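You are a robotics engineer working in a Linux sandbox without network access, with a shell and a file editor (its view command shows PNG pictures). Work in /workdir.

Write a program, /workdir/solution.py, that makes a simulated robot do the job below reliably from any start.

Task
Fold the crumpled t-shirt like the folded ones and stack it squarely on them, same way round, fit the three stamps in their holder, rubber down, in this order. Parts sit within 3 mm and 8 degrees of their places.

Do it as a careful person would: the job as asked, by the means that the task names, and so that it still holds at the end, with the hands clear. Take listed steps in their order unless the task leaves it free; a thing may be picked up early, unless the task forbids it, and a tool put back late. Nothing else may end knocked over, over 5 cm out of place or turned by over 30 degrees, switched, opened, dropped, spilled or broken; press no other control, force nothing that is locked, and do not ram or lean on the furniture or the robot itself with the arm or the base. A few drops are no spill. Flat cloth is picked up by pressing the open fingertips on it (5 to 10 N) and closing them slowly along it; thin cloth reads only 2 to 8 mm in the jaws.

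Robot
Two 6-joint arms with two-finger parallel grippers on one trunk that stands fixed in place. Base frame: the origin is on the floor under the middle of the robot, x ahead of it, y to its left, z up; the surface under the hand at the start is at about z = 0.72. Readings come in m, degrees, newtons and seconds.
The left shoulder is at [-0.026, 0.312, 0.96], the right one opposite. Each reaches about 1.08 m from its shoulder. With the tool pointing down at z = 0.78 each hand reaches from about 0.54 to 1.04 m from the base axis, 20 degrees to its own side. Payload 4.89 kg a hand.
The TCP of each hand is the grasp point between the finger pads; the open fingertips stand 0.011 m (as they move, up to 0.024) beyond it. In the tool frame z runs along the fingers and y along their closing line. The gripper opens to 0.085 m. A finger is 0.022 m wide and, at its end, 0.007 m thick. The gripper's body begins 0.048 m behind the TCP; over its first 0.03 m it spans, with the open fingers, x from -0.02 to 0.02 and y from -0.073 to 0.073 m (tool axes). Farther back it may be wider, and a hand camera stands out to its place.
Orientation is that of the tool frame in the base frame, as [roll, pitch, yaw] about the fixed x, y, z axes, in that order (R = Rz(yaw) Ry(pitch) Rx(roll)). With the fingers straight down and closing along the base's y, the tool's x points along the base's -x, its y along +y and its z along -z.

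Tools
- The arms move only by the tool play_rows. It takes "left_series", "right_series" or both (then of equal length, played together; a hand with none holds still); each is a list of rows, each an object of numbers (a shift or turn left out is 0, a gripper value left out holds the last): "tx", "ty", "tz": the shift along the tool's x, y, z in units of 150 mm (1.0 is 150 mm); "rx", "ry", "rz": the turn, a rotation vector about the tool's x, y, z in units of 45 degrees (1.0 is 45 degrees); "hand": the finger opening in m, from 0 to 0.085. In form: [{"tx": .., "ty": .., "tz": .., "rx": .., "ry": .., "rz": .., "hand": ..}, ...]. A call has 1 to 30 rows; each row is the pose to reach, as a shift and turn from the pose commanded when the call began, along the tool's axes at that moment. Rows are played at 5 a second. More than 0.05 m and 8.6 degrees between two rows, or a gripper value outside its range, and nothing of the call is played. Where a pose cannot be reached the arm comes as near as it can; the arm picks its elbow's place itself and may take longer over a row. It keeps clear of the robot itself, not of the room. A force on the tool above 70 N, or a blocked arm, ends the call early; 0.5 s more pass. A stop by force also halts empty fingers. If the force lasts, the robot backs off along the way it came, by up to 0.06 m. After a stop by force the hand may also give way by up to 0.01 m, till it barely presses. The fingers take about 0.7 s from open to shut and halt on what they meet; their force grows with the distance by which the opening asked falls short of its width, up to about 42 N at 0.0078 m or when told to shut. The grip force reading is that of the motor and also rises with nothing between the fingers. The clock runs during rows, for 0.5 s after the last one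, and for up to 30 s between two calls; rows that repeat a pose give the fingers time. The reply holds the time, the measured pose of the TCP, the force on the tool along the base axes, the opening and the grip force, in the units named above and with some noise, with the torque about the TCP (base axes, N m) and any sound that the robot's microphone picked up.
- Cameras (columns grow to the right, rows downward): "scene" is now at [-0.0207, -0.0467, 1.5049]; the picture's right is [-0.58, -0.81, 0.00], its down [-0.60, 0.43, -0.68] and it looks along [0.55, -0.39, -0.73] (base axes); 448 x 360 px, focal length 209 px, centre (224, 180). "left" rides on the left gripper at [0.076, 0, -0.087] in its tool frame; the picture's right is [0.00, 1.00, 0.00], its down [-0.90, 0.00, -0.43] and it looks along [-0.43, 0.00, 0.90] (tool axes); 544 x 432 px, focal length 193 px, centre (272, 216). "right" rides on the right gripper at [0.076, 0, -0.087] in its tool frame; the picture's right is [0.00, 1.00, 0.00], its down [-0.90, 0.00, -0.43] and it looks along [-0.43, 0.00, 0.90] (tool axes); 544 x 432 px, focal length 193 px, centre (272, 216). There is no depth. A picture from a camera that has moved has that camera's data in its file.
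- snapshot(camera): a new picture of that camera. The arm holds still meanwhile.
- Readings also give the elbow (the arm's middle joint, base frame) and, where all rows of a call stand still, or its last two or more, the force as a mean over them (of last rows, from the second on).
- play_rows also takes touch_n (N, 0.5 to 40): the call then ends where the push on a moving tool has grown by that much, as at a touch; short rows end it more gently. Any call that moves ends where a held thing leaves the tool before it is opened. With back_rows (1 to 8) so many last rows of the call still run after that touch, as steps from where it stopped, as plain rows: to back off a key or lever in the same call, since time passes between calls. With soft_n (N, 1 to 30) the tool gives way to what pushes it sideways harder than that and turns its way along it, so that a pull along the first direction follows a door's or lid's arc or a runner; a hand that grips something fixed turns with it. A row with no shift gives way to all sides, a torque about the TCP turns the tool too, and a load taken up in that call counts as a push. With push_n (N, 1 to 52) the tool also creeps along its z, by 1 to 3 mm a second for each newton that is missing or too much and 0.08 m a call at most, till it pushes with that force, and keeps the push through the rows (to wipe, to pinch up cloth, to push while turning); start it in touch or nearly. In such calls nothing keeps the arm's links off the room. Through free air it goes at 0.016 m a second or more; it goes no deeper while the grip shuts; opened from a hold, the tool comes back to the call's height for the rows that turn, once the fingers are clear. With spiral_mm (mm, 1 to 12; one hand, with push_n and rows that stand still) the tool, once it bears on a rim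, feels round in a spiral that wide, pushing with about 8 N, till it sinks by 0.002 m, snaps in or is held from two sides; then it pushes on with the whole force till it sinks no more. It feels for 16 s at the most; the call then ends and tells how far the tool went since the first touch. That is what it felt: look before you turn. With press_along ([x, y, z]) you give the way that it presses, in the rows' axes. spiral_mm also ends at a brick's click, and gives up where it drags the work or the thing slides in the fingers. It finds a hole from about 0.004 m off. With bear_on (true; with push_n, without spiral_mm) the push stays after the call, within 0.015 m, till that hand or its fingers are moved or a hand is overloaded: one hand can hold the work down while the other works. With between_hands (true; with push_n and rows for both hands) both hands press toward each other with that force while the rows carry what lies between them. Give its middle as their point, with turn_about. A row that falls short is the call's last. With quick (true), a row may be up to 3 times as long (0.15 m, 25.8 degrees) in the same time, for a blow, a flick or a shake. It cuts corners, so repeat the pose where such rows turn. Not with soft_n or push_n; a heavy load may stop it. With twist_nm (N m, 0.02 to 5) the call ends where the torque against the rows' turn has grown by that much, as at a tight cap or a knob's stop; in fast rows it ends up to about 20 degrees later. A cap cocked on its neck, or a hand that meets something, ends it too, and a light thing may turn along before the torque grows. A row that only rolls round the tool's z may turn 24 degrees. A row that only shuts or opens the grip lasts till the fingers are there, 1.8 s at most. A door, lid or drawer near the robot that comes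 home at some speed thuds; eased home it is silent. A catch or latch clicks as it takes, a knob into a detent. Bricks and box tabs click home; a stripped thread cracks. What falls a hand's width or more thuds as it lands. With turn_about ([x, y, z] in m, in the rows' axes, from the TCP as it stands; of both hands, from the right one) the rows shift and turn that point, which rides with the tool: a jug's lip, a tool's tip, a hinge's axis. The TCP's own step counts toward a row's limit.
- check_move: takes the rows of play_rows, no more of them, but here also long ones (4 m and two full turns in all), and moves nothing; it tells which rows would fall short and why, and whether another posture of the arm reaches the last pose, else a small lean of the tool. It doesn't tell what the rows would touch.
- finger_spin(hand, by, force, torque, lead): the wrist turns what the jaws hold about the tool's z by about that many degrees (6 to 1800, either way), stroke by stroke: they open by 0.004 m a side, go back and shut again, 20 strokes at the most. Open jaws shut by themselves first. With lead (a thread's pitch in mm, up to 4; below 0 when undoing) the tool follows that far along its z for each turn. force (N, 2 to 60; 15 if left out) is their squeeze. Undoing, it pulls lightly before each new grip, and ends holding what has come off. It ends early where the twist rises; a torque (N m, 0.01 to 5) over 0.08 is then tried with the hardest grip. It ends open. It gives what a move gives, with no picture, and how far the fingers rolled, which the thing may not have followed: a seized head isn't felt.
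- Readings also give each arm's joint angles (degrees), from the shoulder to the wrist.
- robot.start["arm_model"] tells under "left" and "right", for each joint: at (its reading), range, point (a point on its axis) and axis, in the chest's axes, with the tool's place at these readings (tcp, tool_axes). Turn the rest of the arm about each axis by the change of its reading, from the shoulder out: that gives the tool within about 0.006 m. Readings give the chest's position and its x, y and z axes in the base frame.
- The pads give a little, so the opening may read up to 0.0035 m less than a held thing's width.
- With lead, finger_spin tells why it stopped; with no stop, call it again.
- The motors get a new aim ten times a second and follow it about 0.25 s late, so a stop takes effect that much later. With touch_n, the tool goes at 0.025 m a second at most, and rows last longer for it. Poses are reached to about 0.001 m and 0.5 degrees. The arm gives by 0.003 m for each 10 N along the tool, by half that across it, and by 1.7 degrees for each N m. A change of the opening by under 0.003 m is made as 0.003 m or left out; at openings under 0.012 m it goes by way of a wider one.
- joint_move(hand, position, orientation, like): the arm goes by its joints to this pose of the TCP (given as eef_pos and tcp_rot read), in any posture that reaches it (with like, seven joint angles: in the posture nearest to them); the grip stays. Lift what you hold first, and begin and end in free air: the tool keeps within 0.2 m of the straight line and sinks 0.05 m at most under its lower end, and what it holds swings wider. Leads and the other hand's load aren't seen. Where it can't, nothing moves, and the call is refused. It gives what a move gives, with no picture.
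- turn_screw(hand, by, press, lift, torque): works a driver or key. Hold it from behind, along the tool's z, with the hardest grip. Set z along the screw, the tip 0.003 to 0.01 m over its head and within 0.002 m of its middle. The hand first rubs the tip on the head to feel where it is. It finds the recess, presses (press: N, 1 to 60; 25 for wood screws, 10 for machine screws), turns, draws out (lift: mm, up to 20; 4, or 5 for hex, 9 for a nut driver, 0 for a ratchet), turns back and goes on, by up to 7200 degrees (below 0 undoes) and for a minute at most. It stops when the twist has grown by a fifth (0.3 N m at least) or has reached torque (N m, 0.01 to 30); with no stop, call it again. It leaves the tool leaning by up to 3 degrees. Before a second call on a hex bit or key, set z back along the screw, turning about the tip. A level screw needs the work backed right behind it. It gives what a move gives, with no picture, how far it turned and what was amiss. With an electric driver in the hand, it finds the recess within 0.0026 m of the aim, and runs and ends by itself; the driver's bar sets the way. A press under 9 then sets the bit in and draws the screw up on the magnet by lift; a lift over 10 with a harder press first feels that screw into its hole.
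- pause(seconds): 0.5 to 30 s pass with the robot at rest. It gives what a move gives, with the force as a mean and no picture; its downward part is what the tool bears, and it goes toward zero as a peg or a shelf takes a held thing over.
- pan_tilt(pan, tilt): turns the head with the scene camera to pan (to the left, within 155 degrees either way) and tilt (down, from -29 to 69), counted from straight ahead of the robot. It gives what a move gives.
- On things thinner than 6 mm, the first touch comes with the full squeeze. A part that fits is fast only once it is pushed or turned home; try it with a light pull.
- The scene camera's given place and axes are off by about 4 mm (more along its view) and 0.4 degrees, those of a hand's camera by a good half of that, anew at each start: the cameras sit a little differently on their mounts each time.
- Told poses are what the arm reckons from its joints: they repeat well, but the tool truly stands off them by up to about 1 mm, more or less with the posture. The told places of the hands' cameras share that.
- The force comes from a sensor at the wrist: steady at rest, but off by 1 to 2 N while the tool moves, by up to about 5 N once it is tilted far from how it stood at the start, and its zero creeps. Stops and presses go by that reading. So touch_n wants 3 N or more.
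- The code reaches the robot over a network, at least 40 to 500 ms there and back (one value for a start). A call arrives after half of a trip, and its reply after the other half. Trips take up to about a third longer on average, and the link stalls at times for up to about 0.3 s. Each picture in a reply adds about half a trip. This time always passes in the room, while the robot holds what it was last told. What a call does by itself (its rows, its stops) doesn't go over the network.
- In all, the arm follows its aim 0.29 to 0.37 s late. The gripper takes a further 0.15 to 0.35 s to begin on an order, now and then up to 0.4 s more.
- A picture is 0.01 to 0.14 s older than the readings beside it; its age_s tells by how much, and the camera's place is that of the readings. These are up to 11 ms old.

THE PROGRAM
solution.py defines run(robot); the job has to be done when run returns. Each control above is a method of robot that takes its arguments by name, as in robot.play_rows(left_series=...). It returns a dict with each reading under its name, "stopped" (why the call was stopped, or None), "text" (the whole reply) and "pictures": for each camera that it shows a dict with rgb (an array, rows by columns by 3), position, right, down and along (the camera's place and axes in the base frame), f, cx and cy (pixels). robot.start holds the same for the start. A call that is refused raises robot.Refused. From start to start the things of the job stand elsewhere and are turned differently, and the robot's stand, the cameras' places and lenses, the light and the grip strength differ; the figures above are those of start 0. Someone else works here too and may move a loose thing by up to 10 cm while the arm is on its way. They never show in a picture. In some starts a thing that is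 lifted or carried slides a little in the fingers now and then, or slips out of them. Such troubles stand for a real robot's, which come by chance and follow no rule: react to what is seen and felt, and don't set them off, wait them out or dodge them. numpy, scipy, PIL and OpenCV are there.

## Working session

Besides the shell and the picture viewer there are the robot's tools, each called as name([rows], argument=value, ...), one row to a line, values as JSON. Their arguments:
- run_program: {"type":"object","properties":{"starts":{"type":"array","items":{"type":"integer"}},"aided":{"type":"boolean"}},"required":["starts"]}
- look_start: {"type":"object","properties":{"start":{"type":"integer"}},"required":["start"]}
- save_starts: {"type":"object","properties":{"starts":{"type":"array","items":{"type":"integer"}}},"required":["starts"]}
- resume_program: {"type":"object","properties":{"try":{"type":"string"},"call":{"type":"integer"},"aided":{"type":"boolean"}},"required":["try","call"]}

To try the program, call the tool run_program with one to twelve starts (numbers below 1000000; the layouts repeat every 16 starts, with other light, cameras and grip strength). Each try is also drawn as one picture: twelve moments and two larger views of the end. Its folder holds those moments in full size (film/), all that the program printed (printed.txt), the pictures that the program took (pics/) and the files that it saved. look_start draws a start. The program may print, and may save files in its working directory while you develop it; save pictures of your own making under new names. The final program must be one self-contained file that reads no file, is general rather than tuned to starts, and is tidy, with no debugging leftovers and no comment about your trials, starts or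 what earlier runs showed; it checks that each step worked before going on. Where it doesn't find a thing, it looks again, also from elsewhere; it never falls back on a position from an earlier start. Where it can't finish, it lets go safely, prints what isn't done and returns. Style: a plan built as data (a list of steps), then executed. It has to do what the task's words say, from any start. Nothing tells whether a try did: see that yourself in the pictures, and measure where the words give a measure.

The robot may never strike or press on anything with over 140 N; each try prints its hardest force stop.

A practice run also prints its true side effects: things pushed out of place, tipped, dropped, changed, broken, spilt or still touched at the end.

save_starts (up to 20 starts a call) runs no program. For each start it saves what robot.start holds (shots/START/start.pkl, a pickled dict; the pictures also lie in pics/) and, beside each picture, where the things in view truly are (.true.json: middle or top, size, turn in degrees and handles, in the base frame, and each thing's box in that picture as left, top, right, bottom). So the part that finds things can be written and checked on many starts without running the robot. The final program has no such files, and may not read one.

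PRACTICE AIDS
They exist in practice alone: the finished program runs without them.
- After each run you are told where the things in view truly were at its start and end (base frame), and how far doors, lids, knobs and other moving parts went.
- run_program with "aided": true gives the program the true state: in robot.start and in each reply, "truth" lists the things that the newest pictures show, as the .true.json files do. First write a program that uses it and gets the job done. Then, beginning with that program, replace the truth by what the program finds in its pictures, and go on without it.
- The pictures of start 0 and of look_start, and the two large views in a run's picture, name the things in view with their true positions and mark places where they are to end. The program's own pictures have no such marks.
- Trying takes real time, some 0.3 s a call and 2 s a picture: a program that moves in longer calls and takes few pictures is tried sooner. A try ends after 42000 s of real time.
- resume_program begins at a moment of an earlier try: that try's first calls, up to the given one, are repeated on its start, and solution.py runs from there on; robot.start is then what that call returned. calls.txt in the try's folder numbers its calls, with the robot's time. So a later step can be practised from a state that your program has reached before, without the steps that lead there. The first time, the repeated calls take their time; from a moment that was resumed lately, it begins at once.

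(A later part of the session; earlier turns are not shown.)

```bash
cd /workdir; N=8 K=.0036 python dev/seq.py 26 89 && echo ok; grep -E "best_way|places_to_fold|spread_shirt folding|PRINT|lowest_path" runs/026_start89/log.txt | sed -n 1,40p | cut -c1-210
```

```text
ok
  # survey places_to_fold [  0.29   -0.02  232.185] [-0.013 -0.024] cpu 37.2
  # make_room places_to_fold [  0.307   0.205 210.752] [-0.014 -0.016] cpu 42.5
  # stamp_way lowest_path [0.424 0.517] [0.614 0.617] [0.604 0.916] 0.746 {'square': [array([0.425, 0.521])], 'round': [array([0.526, 0.741])], 'oblong': [array([0.551, 0.422])]} cpu 0.0
  # stamp_way best_way 0.090 lnear@0.0:90,ltall@2.2:95 {'left': ([0.42, 0.52, 0.76, 26.18], [0.6, 0.92, 0.76, -0.26, 0.0, 0.0])} cpu 0.2
  # stamp_way lowest_path [0.55  0.418] [0.604 0.767] [0.508 0.916] 0.746 {'square': [array([0.604, 0.916])], 'round': [array([0.526, 0.742])], 'oblong': [array([0.551, 0.422])]} cpu 0.0
  # stamp_way best_way 0.079 ltall@1.8:79,lnear@0.0:208 {'left': ([0.55, 0.42, 0.76, 35.04], [0.51, 0.92, 0.76, 89.74, 0.0, 0.0])} cpu 0.1
  # make_room places_to_fold [  0.301   0.205 211.008] [-0.014 -0.014] cpu 43.9
  # draw_out best_way 0.077 lfar@2.0:77,lself@0.0:88 {'left': ([0.35, 0.02, 0.75, -2.11], [0.54, 0.46, 0.76, -20.0, -6.84, -18.79])} cpu 0.7
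  # broadside_way best_way 0.030 lnear@7.0:30,rroll@3.0:36 {'right': ([0.41, 0.06, 0.75, 170.07], [0.28, 0.12, 0.76, 180.0, 0.0, 0.0]), 'left': ([0.54, 0.44, 0.75, -30.39], [0.28, 0.58, 0.76, 0.0, -8.15, -5.8])
  # lay_flat best_way 0.033 rself@1.0:39,rtall@0.0:39 {'right': ([0.52, 0.22, 0.75, 86.84], [0.67, 0.34, 0.75, 135.96, 37.04, 15.26]), 'left': ([0.54, 0.46, 0.75, -93.16], [0.51, 0.52, 0.75, -44.04, -6.95, -7.1
  # spread_shirt folding_margins -0.008 cpu 1.0
  # lay_flat best_way -0.105 rfar@0.0:-84,rtall@6.0:-9 {'right': ([0.69, 0.34, 0.75, -43.92], [0.68, 0.35, 0.75, -41.45, 21.61, 27.55]), 'left': ([0.51, 0.52, 0.75, -43.92], [0.5, 0.53, 0.75, -41.45, -6.62, -7.
  # lay_flat best_way 0.014 lnear@6.0:16,lself@6.0:32 {'right': ([0.45, 0.11, 0.75, 159.61], [0.42, 0.1, 0.75, 150.99, 7.88, 6.16]), 'left': ([0.29, 0.26, 0.75, -66.34], [0.28, 0.27, 0.75, -74.96, 7.88, 22.16])
  # spread_shirt folding_margins -0.008 cpu 1.3
  # lay_flat best_way -0.096 rfar@0.0:-75,rtall@6.0:-9 {'right': ([0.7, 0.32, 0.75, -48.26], [0.68, 0.35, 0.75, -41.45, 21.61, 27.55]), 'left': ([0.53, 0.52, 0.75, -48.26], [0.5, 0.53, 0.75, -41.45, -6.62, -7.5
  # lay_flat best_way -0.106 rfar@0.0:-85,rtall@6.0:-25 {'right': ([0.67, 0.36, 0.75, 130.76], [0.67, 0.31, 0.75, 123.82, 11.0, 17.39]), 'left': ([0.54, 0.51, 0.75, -49.24], [0.57, 0.49, 0.75, -56.18, -8.31, -5
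  # draw_out best_way 0.041 lfar@1.5:42,ltall@0.0:57 {'left': ([0.71, 0.32, 0.75, -88.11], [0.54, 0.4, 0.76, -20.0, -6.84, -18.79])} cpu 0.5
  # lay_flat best_way -0.003 rtall@0.0:-2,rfar@1.0:41 {'right': ([0.55, 0.17, 0.75, 93.35], [0.67, 0.31, 0.75, 123.82, 20.51, 13.0]), 'left': ([0.54, 0.37, 0.75, -86.65], [0.57, 0.49, 0.75, -56.18, -8.31, -5.57
  # lay_flat best_way 0.012 rself@4.5:12,apart@4.5:17 {'left': ([0.57, 0.48, 0.75, 38.3], [0.62, 0.46, 0.75, -9.49, -1.65, -9.86]), 'right': ([0.37, 0.33, 0.75, 38.3], [0.37, 0.49, 0.75, -9.49, 8.06, 18.52])} c
  # spread_shirt folding_margins -0.008 cpu 1.3
  # lay_flat best_way -0.071 apart@2.0:-69,rfar@0.0:-50 {'left': ([0.62, 0.45, 0.75, -9.44], [0.7, 0.3, 0.75, -56.18, -8.31, -5.57]), 'right': ([0.37, 0.49, 0.75, -9.44], [0.54, 0.49, 0.75, -56.18, 26.4, 29.79]
  # lay_flat best_way 0.001 rtall@0.0:5,rroll@0.0:16 {'right': ([0.54, 0.12, 0.75, 193.41], [0.4, 0.12, 0.75, 145.72, 24.41, 5.41]), 'left': ([0.32, 0.16, 0.75, -32.54], [0.29, 0.3, 0.75, -80.22, -9.42, 14.46])
  # spread_shirt folding_margins -0.008 cpu 1.3
  # lay_flat best_way -0.090 rfar@0.0:-70,rtall@6.0:-9 {'right': ([0.71, 0.31, 0.75, -54.91], [0.68, 0.35, 0.75, -41.45, 21.61, 27.55]), 'left': ([0.55, 0.52, 0.75, -54.91], [0.5, 0.53, 0.75, -41.45, -6.62, -7.
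  # lay_flat best_way -0.103 rfar@0.0:-82,rtall@6.0:-25 {'right': ([0.68, 0.35, 0.75, 125.09], [0.67, 0.31, 0.75, 123.82, 11.0, 17.39]), 'left': ([0.56, 0.51, 0.75, -54.91], [0.57, 0.49, 0.75, -56.18, -8.31, -5
  # draw_out best_way 0.036 lfar@1.0:38,ltall@0.0:54 {'left': ([0.72, 0.31, 0.75, -96.03], [0.47, 0.46, 0.76, -10.0, -3.47, -19.7])} cpu 0.5
  # lay_flat best_way 0.020 apart@6.0:20,rself@6.0:24 {'left': ([0.5, 0.41, 0.75, 59.46], [0.53, 0.45, 0.75, 10.51, 1.82, -9.83]), 'right': ([0.4, 0.23, 0.75, 59.46], [0.34, 0.4, 0.75, 10.51, 1.82, 22.17])} cpu
  # lay_flat best_way -0.006 apart@4.0:-6,rself@0.2:10 {'left': ([0.54, 0.41, 0.75, 10.76], [0.62, 0.43, 0.75, -17.56, -3.02, -9.53]), 'right': ([0.34, 0.37, 0.75, 10.76], [0.42, 0.47, 0.75, -17.56, 10.2, 22.87
PRINT spread the shirt out on its face: a move ended early (out of reach)
  # lay_flat best_way -0.007 apart@4.0:-6,rself@0.2:8 {'left': ([0.54, 0.43, 0.75, 11.64], [0.62, 0.43, 0.75, -17.56, -3.02, -9.53]), 'right': ([0.34, 0.39, 0.75, 11.64], [0.42, 0.47, 0.75, -17.56, 10.2, 22.87]
PRINT spread the shirt out on its face: a move ended early (out of reach)
  # lay_flat best_way -0.006 apart@4.0:-6,rself@0.2:10 {'left': ([0.54, 0.41, 0.75, 10.95], [0.62, 0.43, 0.75, -17.56, -3.02, -9.53]), 'right': ([0.34, 0.37, 0.75, 10.95], [0.42, 0.47, 0.75, -17.56, 10.2, 22.87
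PRINT spread the shirt out on its face: a move ended early (out of reach)
  # lay_flat best_way -0.006 apart@0.0:-5,rself@0.2:12 {'left': ([0.54, 0.41, 0.75, 11.32], [0.62, 0.43, 0.75, -17.56, -3.02, -9.53]), 'right': ([0.34, 0.37, 0.75, 11.32], [0.42, 0.47, 0.75, -17.56, 10.2, 22.87
PRINT spread the shirt out on its face: a move ended early (out of reach)
  # lay_flat best_way -0.007 apart@4.0:-6,rself@0.2:8 {'left': ([0.54, 0.43, 0.75, 11.15], [0.62, 0.43, 0.75, -17.56, -3.02, -9.53]), 'right': ([0.34, 0.39, 0.75, 11.15], [0.42, 0.47, 0.75, -17.56, 10.2, 22.87]
PRINT spread the shirt out on its face: a move ended early (out of reach)
  # lay_flat best_way -0.006 apart@4.0:-6,rself@0.2:9 {'left': ([0.54, 0.41, 0.75, 10.8], [0.62, 0.43, 0.75, -17.56, -3.02, -9.53]), 'right': ([0.34, 0.37, 0.75, 10.8], [0.42, 0.47, 0.75, -17.56, 10.2, 22.87])}
PRINT spread the shirt out on its face: a move ended early (out of reach)
  # lay_flat best_way -0.007 apart@4.0:-6,rself@0.2:7 {'left': ([0.54, 0.43, 0.75, 11.23], [0.62, 0.43, 0.75, -17.56, -3.02, -9.53]), 'right': ([0.34, 0.39, 0.75, 11.23], [0.42, 0.47, 0.75, -17.56, 10.2, 22.87]
```

```bash
cd /workdir; cat src/i_fold.py; cat src/g_find.py src/k_plan.py
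```

```text
# ---------------------------------------------------------------- steps: folding and stacking

FOLDING_ROOM = mirrored([(0.015, 0.07), (-0.1, 0.22), (-0.19, 0.195), (-0.2, 0.155), (-0.435, 0.15), (-0.45, 0.08)])
SleeveHold = namedtuple("SleeveHold", "down depth worth")
SLEEVE_HOLDS = (SleeveHold(0.0, PINCH_DEPTH, 0.03), SleeveHold(0.04, PINCH_DEPTH, 0.018), SleeveHold(0.015, 0.065, 0.015))
CROSS_FOLD_X = -0.216
CrossHold = namedtuple("CrossHold", "offsets lean worth")
CROSS_HOLDS = (CrossHold((0.068, -0.068), 0, AMPLE), CrossHold((0.076, -0.076), 0, 0.02),
               CrossHold((0.068, -0.068), 15, 0.015), CrossHold((0.068, -0.068), -15, 0.015), CrossHold((0,), 0, -0.008))
CROSS_DEPTH, CROSS_SPAN, CROSS_ARC = 0.04, 0.05, 0.35
CARRY_Y, HANGING_LENGTH, LAY_X, TWIST_LEVER = 0.075, 0.187, -0.202, 0.032
PAT_SPOTS = np.array([(-0.18, 0), (-0.125, 0), (-0.07, 0)])


def fold_track(start, end, rest, lean=30, arc=0.4):
    """From a pinch in an arc over to the end, the fingers leaning back onto the fold."""
    over, t = end - start[:2], np.linspace(0.25, 1, 4)
    turn = 2 * wrap(bearing(over) - bearing(start[4:]))
    heights = 0.004 + (rest - 0.004) * t + arc * norm(over) * np.sin(np.pi * t)
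    return np.vstack([start, pose(start[:2] + np.outer(1 - np.cos(np.pi * t), over / 2), TABLE_Z + heights,
                                  start[3] + turn * t, np.outer(-lean * t, unit(over)))])


def side_tracks(outline, side, hold=SLEEVE_HOLDS[0]):
    """Tracks that fold in the sleeve and the hem's corner where these stand out on this side, the longer first."""
    x, y = outline[:, 0], side * outline[:, 1]
    line = np.interp(x, *np.transpose(FOLDED_SIDE[:-3:-1]))
    tracks = []
    for beyond in sorted((np.where(zone, y - line, -1) for zone in (x > -0.25, x < -0.38)), key=np.max, reverse=True):
        if beyond.max() > 0.019:
            edge_x = x[beyond > beyond.max() - 0.02].mean()
            down, depth, _ = hold if edge_x > -0.25 else SLEEVE_HOLDS[0]
            i = np.argmax(beyond - 10 * abs(x - edge_x + down) - (beyond < beyond.max() - 0.035))
            start = pinch_pose(outline[i], vec(0, -side), min(depth, 0.005 + beyond[i] / 2))
            end_y = min(2 * line[i] - side * start[1] + 0.004, side * start[1] - 0.03)
            tracks.append(fold_track(start, vec(min(x[i], -0.1), side * end_y), 0.018))
    return tracks


def end_edge(outline, y, end):
    """The point of an outline's collar end (1) or hem end (-1) that lies so far from its middle line."""
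    return outline[np.argmin(abs(outline[:, 1] - y) + (end * outline[:, 0] < (end * outline[:, 0]).max() - 0.06))]


def cross_tracks(outline, hold):
    """Tracks that fold the hem end over the collar end."""
    tracks = []
    for y in hold.offsets:
        start = pinch_pose(end_edge(outline, y, -1), vec(1, 0), CROSS_DEPTH)
        tracks.append(fold_track(start, vec(2 * CROSS_FOLD_X - start[0] - 0.004, 1.04 * start[1]), 0.021, 15, CROSS_ARC))
        tracks[-1][1:, 5] += hold.lean * vec(0.5, 1, 1, 1) - 6 * np.sign(y)
    return tracks


def lifting_tracks(outline):
    """Tracks that lift the folded shirt by the two corners of its fold."""
    starts = [pinch_pose(end_edge(outline, y, -1), vec(1, 0)) for y in (CARRY_Y, -CARRY_Y)]
    return [[start, pose(start[:2] + (0.1, 0), PILE_Z + HANGING_LENGTH + 0.04, start[3])] for start in starts]


def stacking_tracks(drag, short):
    """Tracks, in the pile's frame, that lay the hanging shirt down from the collar to the fold, the other side up."""
    return [lay_track(vec(LAY_X + short, y), 90, vec(-1, 0), HANGING_LENGTH, 20, 0.022, drag - short, PILE_Z)
            for y in (-CARRY_Y, CARRY_Y)]


def folding_margins(room, places, outline):
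    """The margins for all folds at each place; one hand will do for the sides, but two are better."""
    def margins(*tracks, most=AMPLE):
        return np.minimum(margins_of(room, tracks_at(tracks, places)), most)

    found = [np.max([margins(*cross_tracks(STRIP[0], hold), most=hold.worth) for hold in CROSS_HOLDS], 0)]
    for side in (1, -1):
        if tracks := side_tracks(outline, side):
            first = np.max([margins(side_tracks(outline, side, hold)[0], most=hold.worth) for hold in SLEEVE_HOLDS], 0)
            found.append(np.maximum(margins(*tracks), np.min([first, *map(margins, tracks[1:])], 0)))
    return np.min(found, 0)


def places_to_fold(room, pile):
    """The best places for the flat shirt, and their margins; the best of a first choice are tried a little displaced."""
    def laying(places):
        turning = 0.001 * (100 - abs(wrap(places[:, 2] + 180 - pile[2])))
        arms = margins_of(room, tracks_at(flat_tracks(HEM_HOLD, True), places))
        return soft_least(room.margins(FOLDING_ROOM, places) + 0.012, turning, arms)

    def all_steps(places):
        lifting = margins_of(room, tracks_at(lifting_tracks(DOUBLED[0]), places))
        return soft_least(laying(places), folding_margins(room, places, FLAT[0]) - 0.005, lifting)

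    places, _ = room.places(FOLDING_ROOM, 2000, pile[2] + np.arange(80, 281, 10))
    places = places[varied(places, laying(places), 330)]
    fitness = all_steps(places)
    for _ in range(2):
        near = places[varied(places, fitness, 12)].repeat(8, 0) + room.chance.normal(0, (0.012, 0.016, 3), (96, 3))
        places, fitness = np.vstack([places, near]), np.append(fitness, all_steps(near))
    good = fitting(fitness + 0.005)
    good = good[varied(places[good], fitness[good], 100)]
    return places[good], fitness[good]


def shirt_as(work, *shapes):
    """The shirt's place, and its outline in its own frame; it has to have one of these shapes."""
    cloth = find_shirt(work)
    fits = [cloth.find(shape, work.shirt_angle + np.arange(-20, 21, 5)) for shape in shapes] if cloth else []
    fit = max(fits, key=lambda fit: fit.share, default=None)
    if not fit or fit.share < 0.6:
        raise Spoilt("the shirt has lost its shape")
    work.shirt_angle = fit.place[2]
    return fit.place, unplaced(cloth.outline, fit.place)


def first_with_room(work, place, choices):
    """The way along the first of these sets of tracks for which the arms have room, or else the roomiest."""
    ways = []
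    for tracks in choices:
        ways.append(best_way(work.room, tracks_at(tracks, place)))
        if ways[-1].margin > 0.005 * work.setbacks:
            break
    return max(ways, key=lambda way: way.margin)


def fold_over(work, way, span=0.04, sweep=0.0):
    if way.margin < HARDLY:
        raise Spoilt("the shirt lies out of reach")
    work.pinch(way, span)
    work.move(*legs_of(way.poses, GENTLE))
    work.release(sweep=sweep)


def fold_side(work, side):
    """Folds one side in, and again whatever of it still stands out."""
    for folds_left in range(4, -1, -1):
        place, outline = shirt_as(work, *STAGES[side])
        choices = [side_tracks(outline, side, hold) for hold in SLEEVE_HOLDS]
        if not choices[0]:
            return
        if folds_left:
            fold_over(work, first_with_room(work, place, (tracks[:count] for tracks in choices for count in (2, 1))))
    raise Spoilt("a side of the shirt still stands out")


def fold_across(work):
    """Folds the hem end over the collar end; the print stays underneath."""
    if packet_on_table(work):
        return
    place, outline = shirt_as(work, STRIP)
    *two_handed, one_handed = (cross_tracks(outline, hold) for hold in CROSS_HOLDS)
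    way = first_with_room(work, place, two_handed)
    if way.margin < BARELY + 0.005 * work.setbacks:
        way = first_with_room(work, place, [one_handed])
    fold_over(work, way, CROSS_SPAN, 0.05)
    work.shirt_near = placed(PACKET_MIDDLE, place)
    if not packet_on_table(work):
        raise Spoilt("the folded shirt is not neat")


def neat(cloth, fit):
    return fit if fit and fit.share > 0.8 and 0.03 < cloth.area < 0.047 else None


def packet_on_table(work):
    """The fit of the shirt if it lies neatly folded on the table with its print down, else None."""
    cloth = find_shirt(work)
    return cloth and not cloth.print and neat(cloth, cloth.find(DOUBLED, work.shirt_angle + np.arange(-20, 21, 5)))


def stack_seen(work):
    return Cloth(work.look(placed(PACKET_MIDDLE, work.pile), 0.33, PILE_Z + 0.02, 0.3, 0.0015))


def with_twist_allowed_for(poses, pile):
    """A hand that leans sideways wrings its corner shorter; it is held lower, and stops sooner, by as much."""
    stations, sideways = np.arange(len(poses)) / BETWEEN, dot(poses[:, 4:], heading(poses[:, 3]))
    shorter = TWIST_LEVER * abs(np.sin(np.radians(sideways[2 * BETWEEN:].mean() - sideways[0, 0])))
    lower, sooner = np.interp(stations, (1, 2, 3, 5), (0, 1, 1, 0)), np.interp(stations, (3, 5), (0, 1))
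    return poses + shorter * pose(np.outer(sooner, heading(pile[2])), -lower)


def stacking_way(work, lift):
    """The way onto the pile; where room is tight, the shirt is drawn less far along it."""
    ways = []
    for drag, short in ((0.02, 0), (0, 0), (0, 0.01), (-0.02, 0)):
        poses = leaning_poses(work.room, chained(lift, tracks_at(stacking_tracks(drag, short), work.pile)))
        poses, _ = eased(work.room, {hand: with_twist_allowed_for(p, work.pile) for hand, p in poses.items()}, 5)
        ways.append(Way(poses, margin_along(work.room, poses)))
        if ways[-1].margin > 0.005 * work.setbacks:
            break
    return max(ways, key=lambda way: way.margin)


def turn_onto_pile(work, place):
    """Lifts the folded shirt with both hands and lays it on the pile, print up."""
    cloth, work.pile = work.cloth, find_pile(work, placed(PACKET_MIDDLE, work.pile))
    place = Fit(cloth, FOLD_END, place).place
    way = stacking_way(work, tracks_at(lifting_tracks(unplaced(cloth.outline, place)), place))
    if way.margin < HARDLY:
        raise Spoilt("the folded shirt lies out of reach")
    work.pinch(way, CROSS_SPAN)
    work.carry(*legs_of(way.poses, GENTLE, 0, 1), *legs_of(way.poses, 0.3, 1, 2))
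    work.carry(*legs_of(way.poses, 0.15, 2))
    work.release(sweep=0.04)
    work.move(*legs_of({hand: p[4 * BETWEEN + 1::-1] for hand, p in way.poses.items()}, BRISK, 0, 3))


def pat_down(work):
    """Pats the shirt on the pile flat, first along its middle and then to both sides of it."""
    pats = list(itertools.product((0.03, 0.08), PAT_SPOTS))
    track = [pose(spot, PILE_Z + height + fingertip(gap) - fingertip(0))
             for gap, spot in pats for height in (0.072, 0.032, 0.012, 0.072)]
    way = best_way(work.room, tracks_at([track[-1], *track], work.pile))
    work.travel({hand: poses[0] for hand, poses in way.poses.items()})
    for i, (gap, _) in enumerate(pats):
        work.move(*(leg for k, speed in enumerate((GENTLE, 0.12, 0.05, GENTLE), 4 * i)
                    for leg in legs_of(way.poses, speed, k, k + 1, dict.fromkeys(way.poses, gap))))


def lies_squarely(work, cloth):
    """Whether the shirt on the pile keeps within its edges, and its print lies as that of the pile."""
    aside, turn = unplaced(cloth.print.middle, work.pile)[1], wrap(bearing(cloth.print.collarwards) - work.pile[2])
    return from_pile(work, cloth.outline).max() < 0.02 and abs(aside) < 0.018 and abs(turn) < 8


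def stack_shirt(work):
    packet = packet_on_table(work)
    if not packet:
        raise Spoilt("the shirt has come unfolded")
    turn_onto_pile(work, packet.place)
    pat_down(work)
    cloth = stack_seen(work)
    if not neat(cloth, cloth.packet()) or not lies_squarely(work, cloth):
        raise Spoilt("the shirt does not lie squarely on the pile")


# ---------------------------------------------------------------- steps: looking round

def overviews(camera, pictures, balance):
    gap = OPEN if camera in HANDS else None
    return [View({**picture, "balance": balance}, ROOM_GRID, TABLE_Z, gap) for picture in pictures]


def survey(work):
    """Maps the tables from several places, and tells the pile from the crumpled shirt."""
    for x, y, z in itertools.islice(work.vantages, 4):
        work.travel({hand: pose((x, y * SIDE[hand]), z) for hand in HANDS}, dict.fromkeys(HANDS, OPEN))
        for hand in HANDS:
            work.overviews[hand].append(work.snapshot(hand))
        if not work.overviews["scene"]:
            work.call("pan_tilt", pan=0, tilt=55)
            work.overviews["scene"].append(work.snapshot("scene"))
    views = []
    for camera, pictures in work.overviews.items():
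        work.balances[camera] = colour_balance(overviews(camera, pictures, 0))
        views += overviews(camera, pictures, work.balances[camera])
    work.room = room = Room(views)
    if len(room.shirts) < 2:
        raise Setback("the pile and the crumpled shirt are not both in view")
    for pile in room.shirts[:4]:
        with contextlib.suppress(Setback):
            work.pile = find_pile(work, room.middle(pile))
            heap = next(piece for piece in room.shirts if piece is not pile)
            work.shirt_near = room.middle(heap)
            room.settle(pile, heap)
            work.flat_places = places_to_fold(room, work.pile)
            return
    raise Setback("none of the shirts in view is folded")


def find_pile(work, near):
    """The place of the pile's top shirt."""
    for height in (0.33, 0.42):
        cloth = Cloth(work.look(near, height, PILE_Z - 0.004, 0.26, 0.0015))
        fit, near = cloth.packet(), cloth.middle
        if cloth.whole:
            break
    if not fit or fit.share < 0.85 or not 0.031 < cloth.area < 0.045:
        raise Setback("the pile is not in view")
    return fit.place


def from_pile(work, points):
    """How far points lie outside the pile's edges."""
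    return np.max(abs(unplaced(points, work.pile) - PACKET_MIDDLE) - vec(PACKET_LENGTH, PACKET_WIDTH) / 2, -1)


def find_shirt(work):
    """The shirt as it lies on the table now, or None if it shows nowhere beside the pile."""
    if work.cloth:
        return work.cloth
    elsewhere = [vec(0.55, y) for y in (0.0, 0.5, -0.5, 0.95, -0.95)]
    for near in [work.shirt_near] + sorted(elsewhere, key=lambda spot: norm(spot - work.shirt_near)):
        with contextlib.suppress(Setback):
            for height, turn in ((0.53, 0), (0.53, 0), (0.6, 70)):
                view = work.look(near, height, TABLE_Z + 0.008, turn=turn)
                points = view.grid.points
                work.cloth = Cloth(view, (from_pile(work, points) < 0.035) | (work.room.clearance(points) < -0.12))
                work.shirt_near = near = work.cloth.middle
                if work.cloth.whole and norm(near - points.mean((0, 1))) < 0.15:
                    break
        if work.cloth:
            return work.cloth


def find_holder(work):
    """Measures the holder's place and tells which way round it stands."""
    room = work.room
    round_pile = placed(PACKET_MIDDLE + 0.25 * heading(np.arange(0, 360, 90)), work.pile)
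    for near in [room.middle(piece) for piece in room.holders[:3]] + list(round_pile):
        with contextlib.suppress(Setback):
            rough = holder_in(work.look(near, 0.28, RIM_Z, 0.25), near)
            views = work.look_closely(rough[:2], RIM_Z, 0.14, 0.0007, rough[2])
            work.holder = agreed_place([pockets_matched(view, holder_in(view, rough[:2])) for view in views], 360)
            return
    raise Setback("the holder is not in view")


def agreed_place(places, symmetry):
    first, second = places
    turn = wrap(second[2] - first[2], symmetry)
    if norm(second[:2] - first[:2]) > 0.014 or abs(turn) > 10:
        raise Setback("two views disagree")
    return vec(*(first[:2] + second[:2]) / 2, first[2] + turn / 2)


def find_stamp(work, stamp):
    """The stamp's place, and the close views of it."""
    offsets = [vec(-0.05, 0)] + [radius * heading(angle) for radius in (0.17, 0.33) for angle in range(210, -150, -60)]
    for spot in [*work.stamps_near.get(stamp.name, ()), *placed(offsets, (*work.holder[:2], work.pile[2]))]:
        with contextlib.suppress(Setback):
            overview = work.look(spot, 0.25, TABLE_Z + STAMP_HEIGHT, 0.33, 0.0012)
            seen = {each.name: marks for each in STAMPS if (marks := marks_in(overview, each))}
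            work.stamps_near.update(seen)
            for mark in sorted(seen.get(stamp.name, ()), key=lambda mark: norm(mark - spot))[:2]:
                with contextlib.suppress(Setback):
                    views = list(work.look_closely(mark, TABLE_Z + STAMP_HEIGHT, 0.085, 0.0005))
                    return agreed_place([stamp_in(view, stamp, mark) for view in views], stamp.symmetry), views
    raise Setback(f"the {stamp.name} stamp is not in view")


# ---------------------------------------------------------------- the plan

Step = namedtuple("Step", "name action arguments needs attempts", defaults=((), None, 4))

PLAN = [
    Step("survey the tables", survey, attempts=3),
    Step("make room to fold", make_room, needs="survey the tables", attempts=2),
    Step("spread the shirt out on its face", spread_shirt, needs="survey the tables", attempts=8),
    Step("fold in one side", fold_side, (1,), "spread the shirt out on its face"),
    Step("fold in the other side", fold_side, (-1,), "fold in one side"),
    Step("fold the hem end over", fold_across, needs="fold in the other side"),
    Step("stack the shirt on the pile", stack_shirt, needs="fold the hem end over"),
    Step("measure the holder", find_holder, needs="survey the tables", attempts=2),
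    *(Step(f"fit the {stamp.name} stamp", fit_stamp, (stamp,), "measure the holder", 6) for stamp in STAMPS),
    Step("take the hands clear", Worker.travel, ({},), attempts=2),
]
REDO_FROM = 2


def run(robot):
    work, done, failures, index = Worker(robot), {None}, Counter(), 0
    while index < len(PLAN):
        step = PLAN[index]
        if step.needs not in done or failures[step.name] >= step.attempts:
            index += 1
            continue
        try:
            work.setbacks = failures[step.name]
            step.action(work, *step.arguments)
            done.add(step.name)
            index += 1
        except Setback as setback:
            print(f"{step.name}: {setback}")
            failures[step.name] += 1
            work.let_go()
            if isinstance(setback, Spoilt) and failures[step.name] < step.attempts:
                done -= {later.name for later in PLAN[REDO_FROM:]}
                index = REDO_FROM
    missing = [step.name for step in PLAN if step.name not in done]
    print("Not done: " + "; ".join(missing) if missing else "All steps are done.")
```

View /workdir/tmp/a.png

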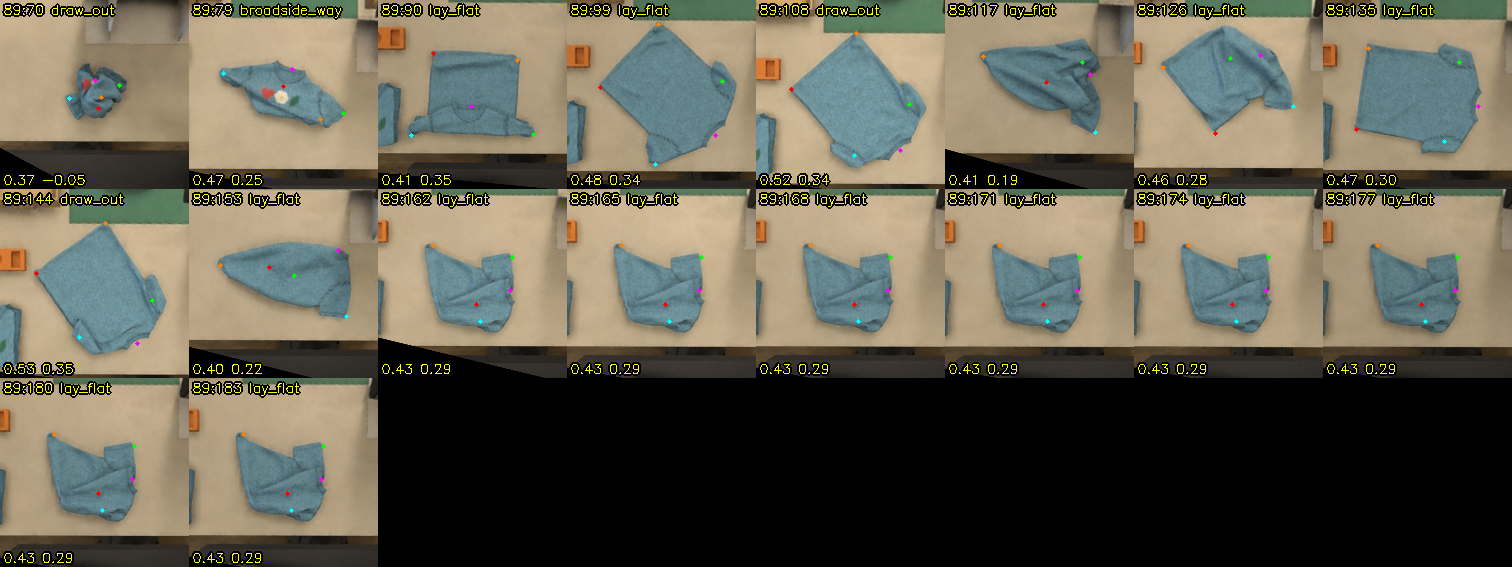

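```bash
cd /workdir; N=11 K=.003 python dev/seq.py 26 82 84 86 88 90 && echo ok; for s in 82 84 86 88 90; do echo == $s; grep -E "stacking_way|first_with_room|places_to_fold|spread_shirt folding" runs/026_start$s/log.txt | cut -c1-75; done
```

```text
ok
== 82
  # survey places_to_fold [  0.305   0.049 214.391] [ 0.    -0.011] cpu 47.
  # make_room places_to_fold [  0.306   0.048 213.679] [ 0.    -0.012] cpu 
  # make_room places_to_fold [  0.308   0.041 215.44 ] [ 0.   -0.01] cpu 42
  # spread_shirt folding_margins 0.011 cpu 1.6
  # first_with_room best_way 0.037 rself@4.0:37,rtall@0.0:74 {'right': ([0.
  # first_with_room best_way 0.003 rself@0.0:11,rtall@4.0:40 {'right': ([0.
  # first_with_room best_way 0.015 rtall@0.0:15,rfar@0.0:37 {'right': ([0.6
  # turn_onto_pile stacking_way 0.002 rfar@2.0:2,apart@1.0:12 {'right': [[0
== 84
  # survey places_to_fold [  0.381   0.334 167.96 ] [ 0.006 -0.005] cpu 39.
  # spread_shirt folding_margins 0.017 cpu 1.0
  # spread_shirt folding_margins 0.018 cpu 0.9
  # first_with_room best_way 0.038 rfar@1.0:38,apart@0.0:65 {'left': ([0.41
  # first_with_room best_way -0.111 rfar@0.0:-91,apart@0.0:2 {'right': ([0.
  # first_with_room best_way 0.081 lnear@0.5:81,lself@2.0:132 {'left': ([0.
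  # first_with_room best_way 0.150 ltall@0.0:151,lfar@4.0:239 {'left': ([0.
  # first_with_room best_way 0.028 lnear@3.2:29,rfar@0.0:44 {'right': ([0.7
  # turn_onto_pile stacking_way 0.013 rnear@6.0:13,lself@6.0:20 {'right': [
== 86
  # survey places_to_fold [  0.502  -0.056 183.365] [-0.011 -0.021] cpu 40.
  # make_room places_to_fold [  0.457   0.005 184.775] [ 0.004 -0.005] cpu 
  # make_room places_to_fold [  0.46    0.004 186.417] [ 0.003 -0.008] cpu 
  # spread_shirt folding_margins 0.003 cpu 1.5
  # spread_shirt folding_margins 0.002 cpu 1.5
  # first_with_room best_way 0.022 apart@0.8:23,rfar@2.0:26 {'left': ([0.57
  # first_with_room best_way -0.072 apart@1.0:-72,lfar@0.0:21 {'right': ([0
  # first_with_room best_way 0.100 ltall@0.0:116,lself@3.0:159 {'left': ([0
  # first_with_room best_way 0.004 ltall@0.5:4,lfar@0.0:30 {'right': ([0.87
  # turn_onto_pile stacking_way 0.013 lself@6.0:13,lnear@5.0:19 {'right': [
== 88
  # survey places_to_fold [  0.323  -0.073 213.684] [ 0.003 -0.007] cpu 43.
  # spread_shirt folding_margins 0.015 cpu 1.2
  # first_with_room best_way 0.007 rtall@0.0:19,rself@4.0:51 {'right': ([0.
  # first_with_room best_way 0.025 rself@0.0:33,rtall@4.0:60 {'right': ([0.
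  # first_with_room best_way 0.016 rtall@0.8:18,apart@0.0:35 {'right': ([0.
  # turn_onto_pile stacking_way 0.012 lroll@6.0:12,rfar@3.8:13 {'right': [[
== 90
  # survey places_to_fold [  0.217   0.169 196.278] [-0.002 -0.007] cpu 53.
  # make_room places_to_fold [  0.227   0.177 199.192] [ 0.005 -0.007] cpu 
  # make_room places_to_fold [  0.233   0.173 201.198] [ 0.004 -0.008] cpu 
  # spread_shirt folding_margins 0.004 cpu 1.6
  # first_with_room best_way 0.021 rself@4.0:21,rtall@0.0:57 {'right': ([0.
  # first_with_room best_way -0.012 rself@0.0:-8,apart@0.0:-6 {'right': ([0
  # first_with_room best_way -0.036 apart@0.0:-19,rself@0.0:-8 {'right': ([
  # first_with_room best_way 0.008 apart@0.0:10,rself@0.0:14 {'right': ([0.
  # first_with_room best_way 0.007 lself@4.0:7,rself@4.0:30 {'right': ([0.6
  # turn_onto_pile stacking_way 0.007 apart@3.0:12,rfar@4.0:12 {'right': [[
```

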